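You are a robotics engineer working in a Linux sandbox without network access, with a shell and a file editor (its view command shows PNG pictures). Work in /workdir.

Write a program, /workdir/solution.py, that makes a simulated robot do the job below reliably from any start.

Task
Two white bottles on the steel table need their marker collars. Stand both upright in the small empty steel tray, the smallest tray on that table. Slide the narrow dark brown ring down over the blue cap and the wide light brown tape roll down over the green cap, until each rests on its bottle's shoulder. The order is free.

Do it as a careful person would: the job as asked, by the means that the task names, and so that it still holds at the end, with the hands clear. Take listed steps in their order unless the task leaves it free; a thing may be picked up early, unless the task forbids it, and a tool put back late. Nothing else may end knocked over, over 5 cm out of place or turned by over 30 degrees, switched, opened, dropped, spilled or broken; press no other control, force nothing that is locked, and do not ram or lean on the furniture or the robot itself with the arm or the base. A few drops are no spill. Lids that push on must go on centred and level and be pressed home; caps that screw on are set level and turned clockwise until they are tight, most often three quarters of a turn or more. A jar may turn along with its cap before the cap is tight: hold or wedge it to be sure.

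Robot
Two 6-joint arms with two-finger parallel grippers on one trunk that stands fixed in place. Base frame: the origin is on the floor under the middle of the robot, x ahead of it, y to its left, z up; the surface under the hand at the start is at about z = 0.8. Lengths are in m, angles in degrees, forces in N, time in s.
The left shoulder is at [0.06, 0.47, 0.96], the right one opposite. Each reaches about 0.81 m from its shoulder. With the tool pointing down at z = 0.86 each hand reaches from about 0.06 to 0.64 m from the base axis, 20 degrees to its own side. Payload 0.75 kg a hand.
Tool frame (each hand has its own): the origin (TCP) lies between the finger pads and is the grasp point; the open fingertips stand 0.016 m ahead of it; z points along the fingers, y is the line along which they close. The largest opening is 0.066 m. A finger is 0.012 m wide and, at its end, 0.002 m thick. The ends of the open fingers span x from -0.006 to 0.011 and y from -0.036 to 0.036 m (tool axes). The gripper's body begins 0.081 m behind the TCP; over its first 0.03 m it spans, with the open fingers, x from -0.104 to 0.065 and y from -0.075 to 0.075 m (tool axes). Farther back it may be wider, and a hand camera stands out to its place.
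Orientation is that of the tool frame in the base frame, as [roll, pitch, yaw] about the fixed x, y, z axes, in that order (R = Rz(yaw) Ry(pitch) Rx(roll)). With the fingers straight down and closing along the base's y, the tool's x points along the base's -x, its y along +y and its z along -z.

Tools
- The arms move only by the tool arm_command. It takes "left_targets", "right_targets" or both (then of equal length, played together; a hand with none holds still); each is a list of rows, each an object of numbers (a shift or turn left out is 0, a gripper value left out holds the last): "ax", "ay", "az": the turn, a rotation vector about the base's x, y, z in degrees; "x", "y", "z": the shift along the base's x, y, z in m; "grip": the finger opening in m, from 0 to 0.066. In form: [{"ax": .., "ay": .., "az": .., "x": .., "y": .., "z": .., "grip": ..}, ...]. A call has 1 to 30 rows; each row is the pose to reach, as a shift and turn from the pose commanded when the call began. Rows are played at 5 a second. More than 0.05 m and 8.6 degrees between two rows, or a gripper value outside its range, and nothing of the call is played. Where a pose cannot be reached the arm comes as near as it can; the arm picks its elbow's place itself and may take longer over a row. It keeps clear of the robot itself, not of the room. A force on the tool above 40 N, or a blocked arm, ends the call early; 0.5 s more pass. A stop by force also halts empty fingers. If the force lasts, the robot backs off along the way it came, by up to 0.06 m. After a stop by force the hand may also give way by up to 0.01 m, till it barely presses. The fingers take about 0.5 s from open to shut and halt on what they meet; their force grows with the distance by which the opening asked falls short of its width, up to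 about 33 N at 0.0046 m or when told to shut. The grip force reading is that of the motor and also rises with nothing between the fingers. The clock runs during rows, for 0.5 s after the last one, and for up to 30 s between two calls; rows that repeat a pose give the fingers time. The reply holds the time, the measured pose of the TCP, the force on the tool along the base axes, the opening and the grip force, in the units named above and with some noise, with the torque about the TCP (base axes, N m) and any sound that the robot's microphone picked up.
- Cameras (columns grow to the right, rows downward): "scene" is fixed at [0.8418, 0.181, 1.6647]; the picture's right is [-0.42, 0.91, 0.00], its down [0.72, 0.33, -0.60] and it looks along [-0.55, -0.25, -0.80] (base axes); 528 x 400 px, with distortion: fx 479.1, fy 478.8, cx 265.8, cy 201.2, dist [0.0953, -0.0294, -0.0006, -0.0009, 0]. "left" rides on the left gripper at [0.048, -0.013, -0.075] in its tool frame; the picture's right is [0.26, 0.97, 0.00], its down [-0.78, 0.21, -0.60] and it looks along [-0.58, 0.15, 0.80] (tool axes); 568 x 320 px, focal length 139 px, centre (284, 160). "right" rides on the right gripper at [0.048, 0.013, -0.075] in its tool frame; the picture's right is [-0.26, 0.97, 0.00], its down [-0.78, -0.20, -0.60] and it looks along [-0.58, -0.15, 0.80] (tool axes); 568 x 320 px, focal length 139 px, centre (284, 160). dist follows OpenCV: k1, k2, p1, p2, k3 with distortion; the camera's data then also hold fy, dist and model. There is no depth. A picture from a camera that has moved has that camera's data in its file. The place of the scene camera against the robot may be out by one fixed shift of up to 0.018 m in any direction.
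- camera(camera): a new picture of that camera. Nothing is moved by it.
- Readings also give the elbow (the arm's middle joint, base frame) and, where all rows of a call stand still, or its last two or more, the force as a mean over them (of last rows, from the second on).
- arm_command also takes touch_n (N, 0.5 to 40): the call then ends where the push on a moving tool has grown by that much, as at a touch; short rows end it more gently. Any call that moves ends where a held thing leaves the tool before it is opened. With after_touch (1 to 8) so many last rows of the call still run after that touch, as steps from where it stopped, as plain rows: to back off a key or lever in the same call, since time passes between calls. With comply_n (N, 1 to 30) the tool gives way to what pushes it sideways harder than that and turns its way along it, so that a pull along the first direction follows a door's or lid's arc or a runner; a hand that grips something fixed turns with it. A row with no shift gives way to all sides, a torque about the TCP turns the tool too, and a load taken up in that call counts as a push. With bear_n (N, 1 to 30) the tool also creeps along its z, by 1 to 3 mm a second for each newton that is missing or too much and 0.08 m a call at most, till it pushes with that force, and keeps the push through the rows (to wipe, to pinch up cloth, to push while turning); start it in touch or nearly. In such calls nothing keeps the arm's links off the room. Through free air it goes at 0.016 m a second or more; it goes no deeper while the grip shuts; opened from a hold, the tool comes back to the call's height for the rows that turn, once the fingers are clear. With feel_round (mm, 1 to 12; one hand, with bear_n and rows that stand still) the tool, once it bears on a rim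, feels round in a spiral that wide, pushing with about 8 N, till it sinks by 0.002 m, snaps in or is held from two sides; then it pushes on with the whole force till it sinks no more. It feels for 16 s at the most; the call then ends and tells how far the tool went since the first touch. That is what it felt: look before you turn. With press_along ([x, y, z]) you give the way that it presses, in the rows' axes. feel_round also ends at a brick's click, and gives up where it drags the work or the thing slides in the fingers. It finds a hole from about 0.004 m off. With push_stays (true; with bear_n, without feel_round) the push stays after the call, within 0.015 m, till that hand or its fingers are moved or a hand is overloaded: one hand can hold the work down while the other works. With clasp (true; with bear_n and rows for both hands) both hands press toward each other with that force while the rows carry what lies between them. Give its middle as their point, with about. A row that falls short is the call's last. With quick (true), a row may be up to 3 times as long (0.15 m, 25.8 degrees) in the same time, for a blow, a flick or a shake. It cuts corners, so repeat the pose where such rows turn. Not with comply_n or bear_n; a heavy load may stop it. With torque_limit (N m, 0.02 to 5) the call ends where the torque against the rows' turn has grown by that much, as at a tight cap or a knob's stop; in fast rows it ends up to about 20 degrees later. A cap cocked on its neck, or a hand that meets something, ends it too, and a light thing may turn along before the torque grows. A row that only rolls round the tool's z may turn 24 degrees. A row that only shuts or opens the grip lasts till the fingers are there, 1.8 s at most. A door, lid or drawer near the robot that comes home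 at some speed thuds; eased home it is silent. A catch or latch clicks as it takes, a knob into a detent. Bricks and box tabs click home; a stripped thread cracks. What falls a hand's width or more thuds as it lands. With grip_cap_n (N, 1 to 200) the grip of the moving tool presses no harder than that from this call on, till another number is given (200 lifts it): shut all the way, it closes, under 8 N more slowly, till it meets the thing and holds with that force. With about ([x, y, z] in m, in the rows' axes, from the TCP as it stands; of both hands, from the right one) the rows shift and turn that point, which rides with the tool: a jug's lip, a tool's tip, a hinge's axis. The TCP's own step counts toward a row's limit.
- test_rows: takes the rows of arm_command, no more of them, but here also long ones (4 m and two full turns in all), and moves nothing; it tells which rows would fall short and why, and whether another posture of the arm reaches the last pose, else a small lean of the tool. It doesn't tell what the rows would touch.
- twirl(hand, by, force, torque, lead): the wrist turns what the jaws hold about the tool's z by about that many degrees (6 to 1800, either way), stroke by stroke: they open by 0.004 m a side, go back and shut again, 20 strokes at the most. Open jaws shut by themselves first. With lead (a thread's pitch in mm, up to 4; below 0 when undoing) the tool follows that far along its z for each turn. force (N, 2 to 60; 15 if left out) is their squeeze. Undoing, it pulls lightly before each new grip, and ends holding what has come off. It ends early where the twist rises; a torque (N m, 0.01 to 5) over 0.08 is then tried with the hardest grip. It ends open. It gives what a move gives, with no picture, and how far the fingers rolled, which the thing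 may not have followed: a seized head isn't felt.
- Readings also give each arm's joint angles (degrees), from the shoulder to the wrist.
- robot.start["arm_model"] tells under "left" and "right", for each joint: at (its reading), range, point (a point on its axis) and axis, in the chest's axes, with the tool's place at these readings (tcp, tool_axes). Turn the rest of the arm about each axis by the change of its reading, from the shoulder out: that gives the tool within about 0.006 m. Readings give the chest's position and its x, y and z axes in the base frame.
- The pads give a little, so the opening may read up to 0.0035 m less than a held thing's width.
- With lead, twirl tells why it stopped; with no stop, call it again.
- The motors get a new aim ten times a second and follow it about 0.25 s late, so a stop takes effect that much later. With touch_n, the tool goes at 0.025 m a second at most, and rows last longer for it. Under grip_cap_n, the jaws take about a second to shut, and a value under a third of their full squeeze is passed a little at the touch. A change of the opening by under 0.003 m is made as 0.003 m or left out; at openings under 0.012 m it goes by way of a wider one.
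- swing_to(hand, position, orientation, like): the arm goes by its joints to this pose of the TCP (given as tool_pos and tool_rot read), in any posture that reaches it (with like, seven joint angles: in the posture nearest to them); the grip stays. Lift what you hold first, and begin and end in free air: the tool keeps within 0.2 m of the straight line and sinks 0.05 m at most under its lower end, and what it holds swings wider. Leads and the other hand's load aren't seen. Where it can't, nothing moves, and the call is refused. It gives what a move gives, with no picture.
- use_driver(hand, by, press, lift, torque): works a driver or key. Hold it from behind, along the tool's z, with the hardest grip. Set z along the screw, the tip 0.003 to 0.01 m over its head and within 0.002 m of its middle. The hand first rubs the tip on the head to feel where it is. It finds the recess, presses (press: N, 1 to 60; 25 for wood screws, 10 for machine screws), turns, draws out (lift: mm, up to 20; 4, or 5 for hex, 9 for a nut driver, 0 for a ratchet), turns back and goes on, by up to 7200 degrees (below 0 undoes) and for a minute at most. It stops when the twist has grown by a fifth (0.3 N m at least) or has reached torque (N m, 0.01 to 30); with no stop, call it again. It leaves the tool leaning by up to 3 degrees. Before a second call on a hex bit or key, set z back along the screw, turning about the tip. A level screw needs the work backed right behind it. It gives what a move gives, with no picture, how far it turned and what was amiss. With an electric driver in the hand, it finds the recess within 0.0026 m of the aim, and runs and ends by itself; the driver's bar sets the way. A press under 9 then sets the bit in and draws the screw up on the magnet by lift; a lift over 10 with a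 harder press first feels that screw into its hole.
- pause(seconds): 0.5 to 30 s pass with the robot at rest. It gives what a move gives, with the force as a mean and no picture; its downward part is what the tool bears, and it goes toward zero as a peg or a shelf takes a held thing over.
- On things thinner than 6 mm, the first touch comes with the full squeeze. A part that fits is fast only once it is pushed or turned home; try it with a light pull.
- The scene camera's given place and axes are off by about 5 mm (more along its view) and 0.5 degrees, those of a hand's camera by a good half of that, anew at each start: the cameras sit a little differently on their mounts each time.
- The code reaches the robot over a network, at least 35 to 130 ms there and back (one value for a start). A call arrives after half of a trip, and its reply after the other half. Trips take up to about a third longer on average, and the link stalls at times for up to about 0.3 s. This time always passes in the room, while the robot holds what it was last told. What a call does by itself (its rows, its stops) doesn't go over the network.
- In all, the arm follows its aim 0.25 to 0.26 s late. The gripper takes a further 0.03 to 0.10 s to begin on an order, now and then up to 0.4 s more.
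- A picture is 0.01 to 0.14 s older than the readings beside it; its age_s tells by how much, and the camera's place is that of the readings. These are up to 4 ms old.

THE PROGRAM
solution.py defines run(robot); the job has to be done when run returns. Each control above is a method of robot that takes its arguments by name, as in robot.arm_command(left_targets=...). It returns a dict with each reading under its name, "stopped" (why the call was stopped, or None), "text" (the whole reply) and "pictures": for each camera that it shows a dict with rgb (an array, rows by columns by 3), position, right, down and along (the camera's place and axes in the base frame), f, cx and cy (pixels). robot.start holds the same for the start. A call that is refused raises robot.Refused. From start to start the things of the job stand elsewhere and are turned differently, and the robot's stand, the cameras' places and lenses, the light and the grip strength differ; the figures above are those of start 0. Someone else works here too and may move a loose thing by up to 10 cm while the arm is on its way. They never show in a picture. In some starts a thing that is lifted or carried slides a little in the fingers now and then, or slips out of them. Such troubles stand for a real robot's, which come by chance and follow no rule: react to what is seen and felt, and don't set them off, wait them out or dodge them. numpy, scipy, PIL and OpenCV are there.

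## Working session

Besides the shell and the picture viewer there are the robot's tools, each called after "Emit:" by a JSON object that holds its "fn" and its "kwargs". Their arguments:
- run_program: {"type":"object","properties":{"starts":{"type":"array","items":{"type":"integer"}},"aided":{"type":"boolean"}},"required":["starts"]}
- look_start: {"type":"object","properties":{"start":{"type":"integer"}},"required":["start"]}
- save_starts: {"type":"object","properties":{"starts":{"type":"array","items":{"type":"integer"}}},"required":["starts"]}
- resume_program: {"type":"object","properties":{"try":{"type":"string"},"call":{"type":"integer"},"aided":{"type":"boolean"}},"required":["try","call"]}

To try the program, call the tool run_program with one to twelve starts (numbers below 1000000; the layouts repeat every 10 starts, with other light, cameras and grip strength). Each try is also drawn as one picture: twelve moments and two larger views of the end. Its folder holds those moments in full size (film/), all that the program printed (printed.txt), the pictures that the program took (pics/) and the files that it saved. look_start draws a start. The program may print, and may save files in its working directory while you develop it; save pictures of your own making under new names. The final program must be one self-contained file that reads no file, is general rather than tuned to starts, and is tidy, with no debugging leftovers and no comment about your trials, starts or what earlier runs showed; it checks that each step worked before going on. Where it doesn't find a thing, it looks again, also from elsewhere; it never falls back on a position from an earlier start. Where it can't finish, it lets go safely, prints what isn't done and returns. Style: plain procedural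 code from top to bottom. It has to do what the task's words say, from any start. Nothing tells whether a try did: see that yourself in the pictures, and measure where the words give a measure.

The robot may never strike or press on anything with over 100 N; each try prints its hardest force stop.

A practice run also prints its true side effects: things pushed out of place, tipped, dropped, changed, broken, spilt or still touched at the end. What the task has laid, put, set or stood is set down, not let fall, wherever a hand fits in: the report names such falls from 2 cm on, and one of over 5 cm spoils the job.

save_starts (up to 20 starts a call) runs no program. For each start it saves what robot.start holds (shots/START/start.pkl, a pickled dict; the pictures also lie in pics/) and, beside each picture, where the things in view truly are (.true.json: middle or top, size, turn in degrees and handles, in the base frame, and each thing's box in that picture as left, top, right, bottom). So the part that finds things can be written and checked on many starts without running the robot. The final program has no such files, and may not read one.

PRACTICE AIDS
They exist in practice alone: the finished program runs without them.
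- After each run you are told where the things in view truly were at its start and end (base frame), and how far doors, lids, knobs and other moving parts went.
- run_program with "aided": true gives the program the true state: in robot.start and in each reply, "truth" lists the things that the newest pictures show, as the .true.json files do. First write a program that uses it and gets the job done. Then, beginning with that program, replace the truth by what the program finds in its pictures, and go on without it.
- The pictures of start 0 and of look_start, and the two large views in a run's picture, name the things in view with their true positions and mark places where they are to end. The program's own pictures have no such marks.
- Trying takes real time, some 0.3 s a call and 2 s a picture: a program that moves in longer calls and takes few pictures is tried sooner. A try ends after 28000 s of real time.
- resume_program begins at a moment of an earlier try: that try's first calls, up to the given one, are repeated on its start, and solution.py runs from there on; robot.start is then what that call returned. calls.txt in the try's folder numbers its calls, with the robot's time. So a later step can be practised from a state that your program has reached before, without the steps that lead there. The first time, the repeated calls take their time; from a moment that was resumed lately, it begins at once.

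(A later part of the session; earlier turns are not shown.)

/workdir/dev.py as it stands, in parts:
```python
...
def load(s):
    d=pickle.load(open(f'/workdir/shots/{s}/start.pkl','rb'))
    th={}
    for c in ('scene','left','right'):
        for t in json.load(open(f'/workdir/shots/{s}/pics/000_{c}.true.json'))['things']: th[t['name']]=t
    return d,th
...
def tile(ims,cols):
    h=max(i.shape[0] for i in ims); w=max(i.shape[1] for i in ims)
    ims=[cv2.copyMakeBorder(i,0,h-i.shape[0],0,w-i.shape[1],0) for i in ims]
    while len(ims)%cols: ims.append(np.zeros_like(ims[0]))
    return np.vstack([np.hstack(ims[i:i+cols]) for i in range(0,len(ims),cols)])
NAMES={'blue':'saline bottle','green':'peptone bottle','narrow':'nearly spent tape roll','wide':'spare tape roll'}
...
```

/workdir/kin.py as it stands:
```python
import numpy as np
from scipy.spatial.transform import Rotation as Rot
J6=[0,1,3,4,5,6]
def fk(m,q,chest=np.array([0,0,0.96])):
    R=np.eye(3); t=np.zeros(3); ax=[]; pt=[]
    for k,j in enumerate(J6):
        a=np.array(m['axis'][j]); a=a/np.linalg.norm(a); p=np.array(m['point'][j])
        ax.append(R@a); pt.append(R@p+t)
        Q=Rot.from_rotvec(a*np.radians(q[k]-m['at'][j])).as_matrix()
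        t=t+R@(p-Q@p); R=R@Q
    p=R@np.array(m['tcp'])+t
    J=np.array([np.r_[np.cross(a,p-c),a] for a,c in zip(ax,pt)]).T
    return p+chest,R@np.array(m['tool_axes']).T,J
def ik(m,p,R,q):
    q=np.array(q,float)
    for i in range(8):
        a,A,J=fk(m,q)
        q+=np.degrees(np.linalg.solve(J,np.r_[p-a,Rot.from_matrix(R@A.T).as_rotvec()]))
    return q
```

View /workdir/runs/008_start2/film.png

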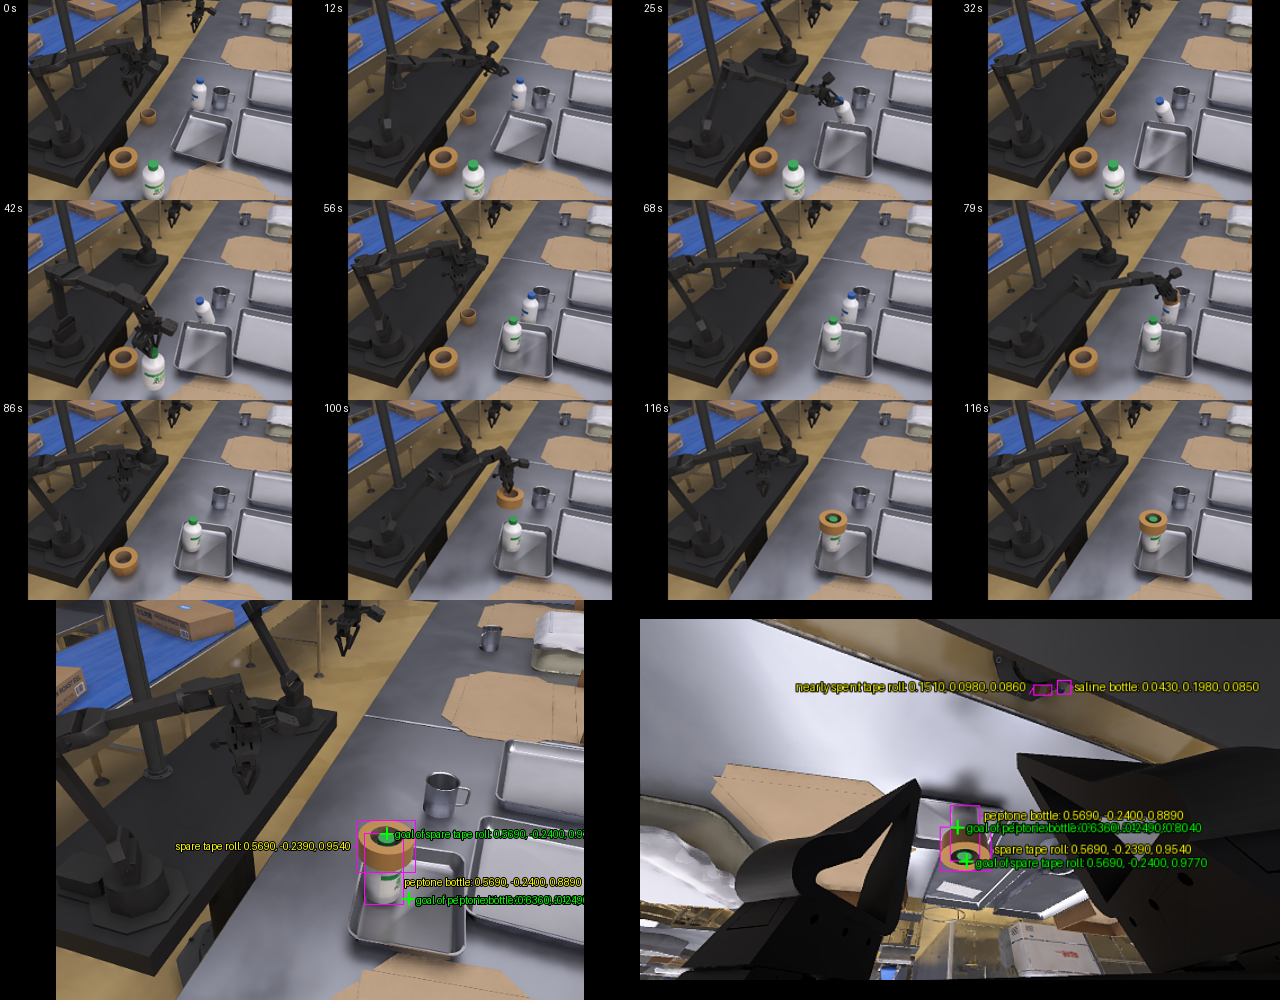

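```bash
cd /workdir && grep -n stopped runs/008_start2/out.txt | cut -c1-700; ls runs/008_start2 runs/008_start2/pics | head -80; cat runs/008_start2/calls.txt | head -30; cat t_hand.py
```

```text
17:move       t=19.7 [0.5276 0.0828 1.0275] err [-38.8 185.4 -17.8] [-1.2  0.8 13.8] F [-19.4, -21.9, -11.1] w 0.0371 32.7 stopped in row 2 (right hand): the force on the tool passed its limit at 40 N (the readings are from after the stop); the commanded pose is now the measured one
19:move       t=21.1 [0.5313 0.06   0.9833] err [-35.1 162.6 -12. ] [-2.9  3.5 12. ] F [-18.3, -19.8, -6.1] w 0.037 33.0 stopped in row 4 (right hand): the force on the tool passed its limit at 40 N (the readings are from after the stop); the commanded pose is now the measured one
runs/008_start2:
calls.txt
film
film.png
log.pkl
out.txt
pics
printed.txt
solution.py

runs/008_start2/pics:
000_left.json
000_left.png
000_right.json
000_right.png
000_scene.json
000_scene.png
004_left.json
004_left.png
009_right.json
009_right.png
012_right.json
012_right.png
015_right.json
015_right.png
019_right.json
019_right.png
021_right.json
021_right.png
022_scene.json
022_scene.png
029_right.json
029_right.png
032_scene.json
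032_scene.png
035_right.json
035_right.png
038_right.json
038_right.png
041_right.json
041_right.png
045_right.json
045_right.png
047_right.json
047_right.png
048_scene.json
048_scene.png
055_right.json
055_right.png
057_scene.json
057_scene.png
059_right.json
059_right.png
061_right.json
061_right.png
065_right.json
065_right.png
067_right.json
067_right.png
069_right.json
069_right.png
073_right.json
073_right.png
075_right.json
075_right.png
078_right.json
078_right.png
079_scene.json
079_scene.png
081_right.json
081_right.png
083_right.json
083_right.png
085_right.json
085_right.png
087_right.json
087_right.png
090_right.json
090_right.png
092_right.json
1 1.6 s arm_command
2 3.4 s arm_command
3 4.6 s arm_command
4 4.6 s camera
5 6.7 s arm_command
6 9.2 s arm_command
7 11.6 s arm_command
8 11.7 s camera
9 12.9 s arm_command
10 13.0 s camera
11 14.4 s arm_command
12 15.4 s arm_command
13 15.4 s camera
14 16.9 s arm_command
15 18.7 s arm_command
16 18.8 s camera
17 19.7 s arm_command
18 19.8 s camera
19 19.9 s camera
20 21.1 s arm_command
21 24.1 s arm_command
22 25.1 s arm_command
23 26.9 s arm_command
24 28.9 s arm_command
25 29.0 s camera
26 31.6 s arm_command
27 31.7 s camera
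28 33.1 s arm_command
29 35.6 s arm_command
30 35.7 s camera
from dev import *
exec(src())
def pose(r,h): return np.array(r[h+'_tool_pos']),Rotation.from_euler('xyz',r[h+'_tool_rot'],degrees=True).as_matrix()
def calib(r,pic,h):
    v=make_view(pic); p,R=pose(r,h)
    q,_,sh=fit_edges(v,'black',lambda t,a:finger_edges(t,R,r[h+'_grip_width']),p,UP,0.005,0.001,(14,10,7,5,3,2))
    return R.T@(p-q)
def hview(r,pic,h,c):
    v=make_view(pic); p,R=pose(r,h); v['position']=v['position']+R@c; hide_fingers(v,p,R,r[h+'_grip_width']); return v
def draw(v,fits,k=1):
    im=np.clip(v['rgb'][:,:,::-1],0,255).astype(np.uint8).copy(); im[v['clear']==0,2]|=64
    im=cv2.resize(im,None,fx=k,fy=k)
    for n,q,a in fits:
        for u in project(v,thing_edges(v,n,q,a)[0]): cv2.circle(im,tuple(np.round((u+.5)*k-.5).astype(int)),1 if k>1 else 0,(0,255,255),-1)
    return im
if __name__=='__main__':
    ims=[]; E=[]
    for s in range(60):
        d,th=load(s)
        for h in HANDS:
            c=calib(d,d['pictures'][h],h); v=hview(d,d['pictures'][h],h,c); p,R=pose(d,h); fits=[]; A=[];B=[]; line=''
            for n in NAMES:
                t=ttop(th,n); q,sc=search(v,n,t[2],t,0.08)
                if sc<0.55: continue
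                q,a,sh=fit_thing(v,n,q,play=0.05,tilt_play=3); fits.append((n,q,a))
                if sh>0.6:
                    A.append(unit(t-v['position'])); B.append(unit(q-v['position'])); ra=np.linalg.norm(q-v['position'])/np.linalg.norm(t-v['position']); line+=' %s %.3f'%(n,ra); E.append((n,ra))
            if len(A)>2:
                Q,res=Rotation.align_vectors(A,B); print(s,h,Q.as_rotvec(degrees=True),'%.2f'%np.degrees(res),line)
            if s in (3,5,9): ims.append(draw(v,fits))
    for n in NAMES: x=[r for m,r in E if m==n]; print(n,len(x),np.median(x),np.std(x))
    cv2.imwrite('v/z.png',tile(ims,3))
```

```bash
cd /workdir && cat > an6.py <<'E'
import pickle,glob,numpy as np
from kin import *
np.set_printoptions(precision=2,suppress=True,linewidth=200)
SH={'left':np.array([0.06,0.47,0.96]),'right':np.array([0.06,-0.47,0.96])}
rows=[]
for f in ['runs/008_start2/log.pkl','runs/004_start0/log.pkl']+sorted(glob.glob('runs/007*/log.pkl')):
    L=pickle.load(open(f,'rb')); m=L[0][1]['arm_model']; T={'left':[],'right':[]}
    for tag,r in L:
        if 'left_tool_pos' not in r: continue
        for h in SH:
            q=np.array(r[h+'_joint angles'])[J6]; p,R,J=fk(m[h],q)
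            F=np.r_[r[h+'_wrist_force'],r[h+'_moment']]; tau=J.T@F; D=np.linalg.norm(p-0.2*R[:,2]-SH[h])
            T[h].append(np.r_[tau,D,np.linalg.norm(F[:3])])
            if '008' in f and h=='right' and D>0.54: print('%.3f %.0f'%(D,np.linalg.norm(F[:3])),tau,r[h+'_grip_width'])
    for h in SH: t=np.array(T[h]); print(f,h,np.percentile(t,3,axis=0)[:6],np.percentile(t,97,axis=0),t[:,6:].max(0))
E
python3 an6.py
```

```text
0.556 23 [ 0.94  0.08  3.84  0.01  2.09 -0.04] 0.066
0.556 30 [-0.01  1.99 -3.58  0.04 -2.15  0.05] 0.066
0.555 17 [ 0.62  0.55 -2.61  0.07 -1.82  0.03] 0.0371
0.577 22 [-0.05 12.66  5.96 -0.03  1.12 -0.02] 0.0371
0.574 31 [ 0.47  5.77  8.15 -0.    4.51 -0.06] 0.0371
0.556 28 [ 0.39  3.39  6.8  -0.09  3.61 -0.13] 0.037
0.578 33 [-0.44  6.07  9.09 -0.23  6.11 -0.01] 0.0371
0.561 31 [-0.    1.72 -5.16  0.14 -5.6   0.05] 0.0371
0.556 30 [-0.47  0.31 -5.88  0.01 -5.34  0.06] 0.0371
0.553 23 [-0.37 -8.49 -8.42  0.25 -3.3   0.  ] 0.0371
0.553 1 [-0.06  0.1  -0.04  0.06 -0.22  0.01] 0.066
0.583 28 [-0.24  3.12  6.39 -0.02  5.16 -0.02] 0.066
0.605 9 [ 0.13 -1.03  0.13  0.12  1.09 -0.  ] 0.0059
0.605 15 [ 0.51  0.17  1.41  0.2   2.28 -0.01] 0.0059
0.605 11 [ 0.23 -0.52  0.51  0.14  1.38 -0.01] 0.0059
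0.605 10 [-0.37 -0.95  0.24 -0.01  1.25  0.01] 0.0059
0.606 7 [ 0.37 -1.82 -0.41  0.11  0.94 -0.02] 0.0059
0.599 37 [-0.09 -0.91 -4.9  -0.09 -5.67 -0.05] 0.0059
0.593 36 [-0.32 -1.9  -5.95 -0.04 -5.59 -0.04] 0.0059
0.591 10 [ 0.01 -5.22 -3.82  0.2  -1.39  0.05] 0.0059
0.591 8 [-0.62  1.93  2.06 -0.22  1.18 -0.01] 0.0146
0.605 10 [-0.89 -0.63  0.38 -0.18  1.23 -0.02] 0.0149
0.601 31 [-0.93  4.96  6.5  -0.1   5.71  0.05] 0.0262
0.585 31 [0.23 4.86 7.67 0.08 5.69 0.03] 0.0262
0.585 14 [ 0.19  2.98  4.15  0.27  3.07 -0.  ] 0.0262
0.583 36 [ 0.95 -0.85 -6.71  0.51 -6.86 -0.01] 0.0262
0.570 31 [ 0.22 -0.68 -6.33  0.06 -5.86  0.04] 0.0262
0.561 30 [-0.21 -0.39 -6.38 -0.07 -5.72  0.07] 0.0262
0.557 7 [ 0.32 -2.01 -2.28  0.11 -0.95 -0.01] 0.0262
0.556 5 [ 0.24 -2.31 -1.55  0.22 -0.13  0.05] 0.026
0.556 3 [-0.13 -0.54 -0.93 -0.18 -0.63 -0.04] 0.036
0.583 29 [0.46 3.67 6.85 0.31 5.33 0.  ] 0.036
runs/008_start2/log.pkl left [-0.4  -0.33 -2.6  -0.36 -1.84 -0.08] [-0.07  0.2   0.17 -0.02  0.22 -0.01  0.41  9.36] [ 0.49 11.41]
runs/008_start2/log.pkl right [-0.62 -2.84 -6.38 -0.22 -5.72 -0.07] [ 0.95  5.88  7.64  0.5   5.67  0.2   0.61 35.98] [ 0.61 37.08]
runs/004_start0/log.pkl left [-0.63 -3.41 -5.96 -0.22 -5.13 -0.06] [ 0.5   4.16  7.02  0.4   5.42  0.06  0.57 30.5 ] [ 0.58 31.07]
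runs/004_start0/log.pkl right [-0.71 -2.51 -5.8  -0.24 -4.34 -0.09] [ 0.68  4.52  7.61  0.33  4.87  0.07  0.56 27.27] [ 0.57 28.67]
runs/007_start0/log.pkl left [-1.17 -1.   -5.73 -0.2  -4.33 -0.04] [ 0.44  3.21  6.41  0.44  5.29  0.07  0.59 30.03] [ 0.59 32.37]
runs/007_start0/log.pkl right [-1.2  -0.41 -4.8  -0.17 -3.37 -0.07] [ 0.46  2.85  5.91  0.34  4.54  0.07  0.59 27.52] [ 0.59 27.74]
runs/007_start3/log.pkl left [-1.51 -1.7  -6.68 -0.17 -5.64 -0.04] [ 0.38  2.89  6.61  0.42  4.93  0.06  0.58 32.75] [ 0.59 33.01]
runs/007_start3/log.pkl right [-1.31 -1.61 -6.24 -0.12 -4.85 -0.02] [ 0.44  3.62  6.99  0.44  5.72  0.06  0.59 32.32] [ 0.59 33.26]
runs/007_start4/log.pkl left [-0.98 -0.68 -5.49 -0.17 -4.77 -0.05] [ 0.54  2.22  5.44  0.51  3.76  0.07  0.57 26.81] [ 0.59 27.14]
runs/007_start4/log.pkl right [-1.54 -1.39 -6.02 -0.24 -4.94 -0.08] [ 0.67  3.62  6.83  0.32  5.44  0.1   0.59 31.65] [ 0.59 32.09]
runs/007_start5/log.pkl left [-1.11 -0.97 -5.54 -0.28 -4.39 -0.04] [ 0.54  3.79  6.78  0.57  5.6   0.06  0.59 29.27] [ 0.6  29.76]
runs/007_start5/log.pkl right [-1.1  -1.6  -6.34 -0.11 -5.02 -0.04] [ 0.51  3.09  6.96  0.57  4.72  0.04  0.57 31.06] [ 0.59 34.15]
runs/007_start8/log.pkl left [-1.   -2.23 -4.73 -0.3  -3.44 -0.04] [ 0.49  3.15  5.97  0.39  4.95  0.04  0.59 30.01] [ 0.6  31.16]
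runs/007_start8/log.pkl right [-0.72 -0.46 -5.15 -0.13 -3.75 -0.03] [ 0.44  1.35  4.65  0.44  3.03  0.07  0.52 20.35] [ 0.55 20.96]
```

```bash
cd /workdir && cat > an6.py <<'E'
import pickle,glob,numpy as np
from kin import *
np.set_printoptions(precision=2,suppress=True,linewidth=200)
SH={'left':np.array([0.06,0.47,0.96]),'right':np.array([0.06,-0.47,0.96])}
T=[]
for f in ['runs/008_start2/log.pkl','runs/004_start0/log.pkl']+sorted(glob.glob('runs/007*/log.pkl')):
    L=pickle.load(open(f,'rb')); m=L[0][1]['arm_model']
    for tag,r in L:
        if 'left_tool_pos' not in r: continue
        for h in SH:
            q=np.array(r[h+'_joint angles'])[J6]; p,R,J=fk(m[h],q)
            T.append([np.linalg.norm(p-0.2*R[:,2]-SH[h]),np.linalg.norm(r[h+'_wrist_force'])])
T=np.array(T)
for a in np.arange(0.3,0.61,0.015):
    k=(T[:,0]>=a)&(T[:,0]<a+0.015)
    if k.any(): print('%.3f n=%d'%(a,k.sum()),np.sort(T[k,1])[-3:])
print(m['right']['range'], m['right']['axis'])
from dev import *
for s in range(10):
    d,th=load(s); print(s,*['%s(%.2f,%.2f)'%(n,*th[NAMES[n]]['centre'][:2]) for n in NAMES],[(k[:14],v['centre'][:2],v['yaw']) for k,v in th.items() if 'small' in k or 'empty' in k][:2])
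print([(k,v['centre'],v['size']) for k,v in th.items()])
E
python3 an6.py
```

```text
0.300 n=3 [ 7.75 15.09 15.63]
0.315 n=4 [ 7.48 11.04 11.86]
0.345 n=6 [11.81 12.6  13.05]
0.360 n=3 [ 6.95 11.38 13.57]
0.375 n=3 [ 6.24  8.49 11.23]
0.390 n=3 [14.45 14.82 14.94]
0.405 n=208 [13.93 13.95 13.97]
0.420 n=4 [ 9.31 13.56 13.95]
0.435 n=78 [15.44 15.45 15.54]
0.450 n=7 [16.22 16.92 18.13]
0.465 n=12 [17.54 17.7  18.17]
0.480 n=7 [16.59 16.64 19.41]
0.495 n=11 [19.21 19.23 21.68]
0.510 n=11 [20.96 21.26 22.11]
0.525 n=17 [24.02 28.68 30.92]
0.540 n=24 [26.08 27.66 28.25]
0.555 n=34 [30.49 30.74 31.07]
0.570 n=22 [33.01 33.23 36.09]
0.585 n=42 [34.15 36.46 37.08]
0.600 n=8 [10.57 15.27 30.96]
[[-175.0, 175.0], [-104.0, 70.0], [0.0, 0.0], [2.0, 178.0], [-175.0, 175.0], [-105.0, 126.0], [-175.0, 175.0]] [[0.0, 0.0, 1.0], [-0.576, 0.8174, 0.0], [0.0, 0.0, 0.0], [-0.576, 0.8174, 0.0], [0.7283, 0.5132, 0.4541], [-0.5768, 0.8168, 0.002], [-0.006, -0.0018, -1.0]]
0 blue(0.44,0.21) green(0.56,-0.23) narrow(0.31,0.20) wide(0.28,-0.22) []
1 blue(0.41,0.38) green(0.39,-0.17) narrow(0.25,0.39) wide(0.27,0.08) []
2 blue(0.53,0.08) green(0.49,-0.54) narrow(0.30,-0.12) wide(0.32,-0.45) []
3 blue(0.31,0.37) green(0.47,-0.27) narrow(0.28,0.17) wide(0.26,-0.06) []
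4 blue(0.37,0.38) green(0.48,-0.26) narrow(0.26,0.16) wide(0.27,-0.06) []
5 blue(0.29,0.22) green(0.42,-0.32) narrow(0.28,0.04) wide(0.27,-0.21) []
6 blue(0.31,0.20) green(0.47,-0.33) narrow(0.26,0.04) wide(0.28,-0.29) []
7 blue(0.46,0.17) green(0.46,-0.49) narrow(0.27,-0.06) wide(0.27,-0.23) []
8 blue(0.38,0.05) green(0.37,-0.47) narrow(0.26,-0.08) wide(0.30,-0.27) []
9 blue(0.36,0.41) green(0.54,-0.24) narrow(0.25,0.24) wide(0.28,-0.03) []Traceback (most recent call last):
  File "/workdir/an6.py", line 21, in <module>
    print([(k,v['centre'],v['size']) for k,v in th.items()])
              ~^^^^^^^^^^
KeyError: 'centre'
```

```bash
cd /workdir && python3 -c "
from dev import *
for s in range(10):
    d,th=load(s)
    print(s,[(k,v.get('centre',v.get('top'))[:2],v['yaw']) for k,v in th.items() if ('cup' in k or 'tray' in k) and abs(v.get('centre',v.get('top'))[1])<0.7 and 0<v.get('centre',v.get('top'))[0]<0.7])
for k,v in th.items():
    c=v.get('centre',v.get('top'))
    if abs(c[1])<1.1 and -0.1<c[0]<1.1: print(k,c,v['size'],v['yaw'])
"; cat t_tray.py | head -30; cat t_scene.py | head -30
```

```text
0 [('steel tray', [0.5, -0.003], -90.0), ('steel freezing tray', [0.5, -0.003], -90.0)]
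1 [('steel tray', [0.536, 0.136], 100.0), ('steel freezing tray', [0.536, 0.136], 100.0)]
2 [('steel tray', [0.611, -0.17], -91.0), ('steel freezing tray', [0.611, -0.17], -91.0)]
3 [('steel tray', [0.528, 0.05], 79.0), ('steel freezing tray', [0.528, 0.05], 79.0)]
4 [('steel tray', [0.527, 0.072], 97.0), ('steel freezing tray', [0.527, 0.072], 97.0)]
5 [('steel tray', [0.5, -0.071], -90.0), ('steel freezing tray', [0.5, -0.071], -90.0)]
6 [('steel tray', [0.532, -0.065], 80.0), ('steel freezing tray', [0.532, -0.065], 80.0)]
7 [('steel tray', [0.5, -0.126], -90.0), ('steel freezing tray', [0.5, -0.126], -90.0)]
8 [('steel tray', [0.506, -0.175], -93.0)]
9 [('steel tray', [0.506, 0.059], 87.0), ('steel freezing tray', [0.506, 0.059], 87.0)]
saline bottle [0.358, 0.407, 0.895] [0.08, 0.08, 0.19] 65.0
steel tray [0.506, 0.059, 0.804] [0.29, 0.21] 87.0
nearly spent tape roll [0.251, 0.236, 0.824] [0.082, 0.08, 0.048] 22.0
peptone bottle [0.535, -0.238, 0.885] [0.084, 0.084, 0.17] -64.0
spare tape roll [0.278, -0.027, 0.824] [0.124, 0.121, 0.048] 58.0
steel freezing tray [0.506, 0.059, 0.821] [0.32, 0.24, 0.042] 87.0
from dev import *
exec(src())
import time
E=[]
for s in range(0,60):
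    d,th=load(s); v=make_view(d['pictures']['scene']); t0=time.time()
    c,y,sc=search_tray(v,np.array([0.55,0]),(0.27,0.45),range(0,180,3)); t=th['steel tray']; dt=time.time()-t0
    w=ttop(th,'wide'); off=fit_thing(v,'wide',search(v,'wide',w[2])[0],play=[.02,.02,1e-4],reaches=(3,2,2))[0]-w
    e=(c-t['top'][:2]-off[:2])*1000; ey=(y-t['yaw']+90)%180-90
    hide(v,circ(t['top'],0.17,0.83)); s2=search_tray(v,np.array([0.55,0]),(0.27,0.45),range(0,180,6))[2]
    E.append(np.r_[e,ey,sc*100,s2*100])
    if np.linalg.norm(e)>10 or sc<0.55 or s2>0.42: print(s,e,ey,'%.2f %.2f'%(sc,s2),'%.1f'%dt)
E=np.array(E); print(E.mean(0),E.std(0),E.min(0),E.max(0),dt)
from dev import *
exec(src())
import time
E={n:[] for n in NAMES}
for s in range(60):
    d,th=load(s); v=make_view(d['pictures']['scene']); line=''; bad=False
    for n in NAMES:
        t=ttop(th,n); p,sc=search(v,n,t[2])
        if p is None: line+=' %s none'%n; bad=True; continue
        q,a,sh=fit_thing(v,n,p,play=[.02,.02,1e-4],reaches=(3,2,2))
        e=(q-t)*1000; line+=' | %s %.2f %.2f %s'%(n,sc,sh,e[:2]); E[n].append(np.r_[e[:2],sc,sh])
        bad|=np.linalg.norm(e)>30 or sc<0.6 or sh<0.5
    if bad: print(s,line)
for n in E:
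    e=np.array(E[n]); e=e[np.hypot(e[:,0],e[:,1])<50]; print(n,len(e),e.mean(0)[:2],e.std(0)[:2],np.percentile(e[:,2:],[5,50],axis=0).T*100)
```

View /workdir/start0/pics/000_scene.png

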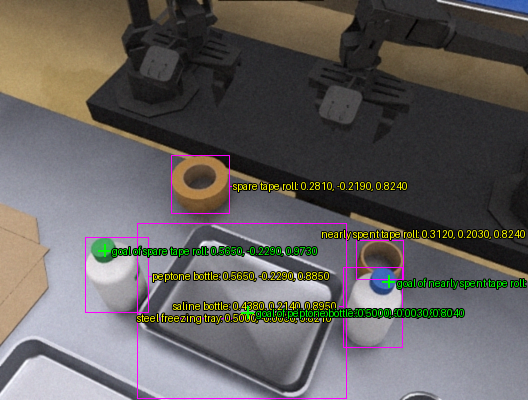

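```bash
cd /workdir && python3 -c "
from dev import *
fs=sorted(glob.glob('runs/008_start2/pics/*_right.png')); print([f[-13:-10] for f in fs])
sel=[1,2,3,4,7,8,9,10,11,13,14,16]
ims=[cv2.imread(fs[i]) for i in sel]
for im,i in zip(ims,sel): cv2.putText(im,fs[i][-13:-10],(5,20),0,0.7,(0,255,255),2)
cv2.imwrite('v/z.png',tile(ims,3))"
```

```text
['000', '009', '012', '015', '019', '021', '029', '035', '038', '041', '045', '047', '055', '059', '061', '065', '067', '069', '073', '075', '078', '081', '083', '085', '087', '090', '092', '094', '099', '101', '105', '107', '109', '113', '115', '117', '120', '122', '124', '126', '129', '131', '133']
```

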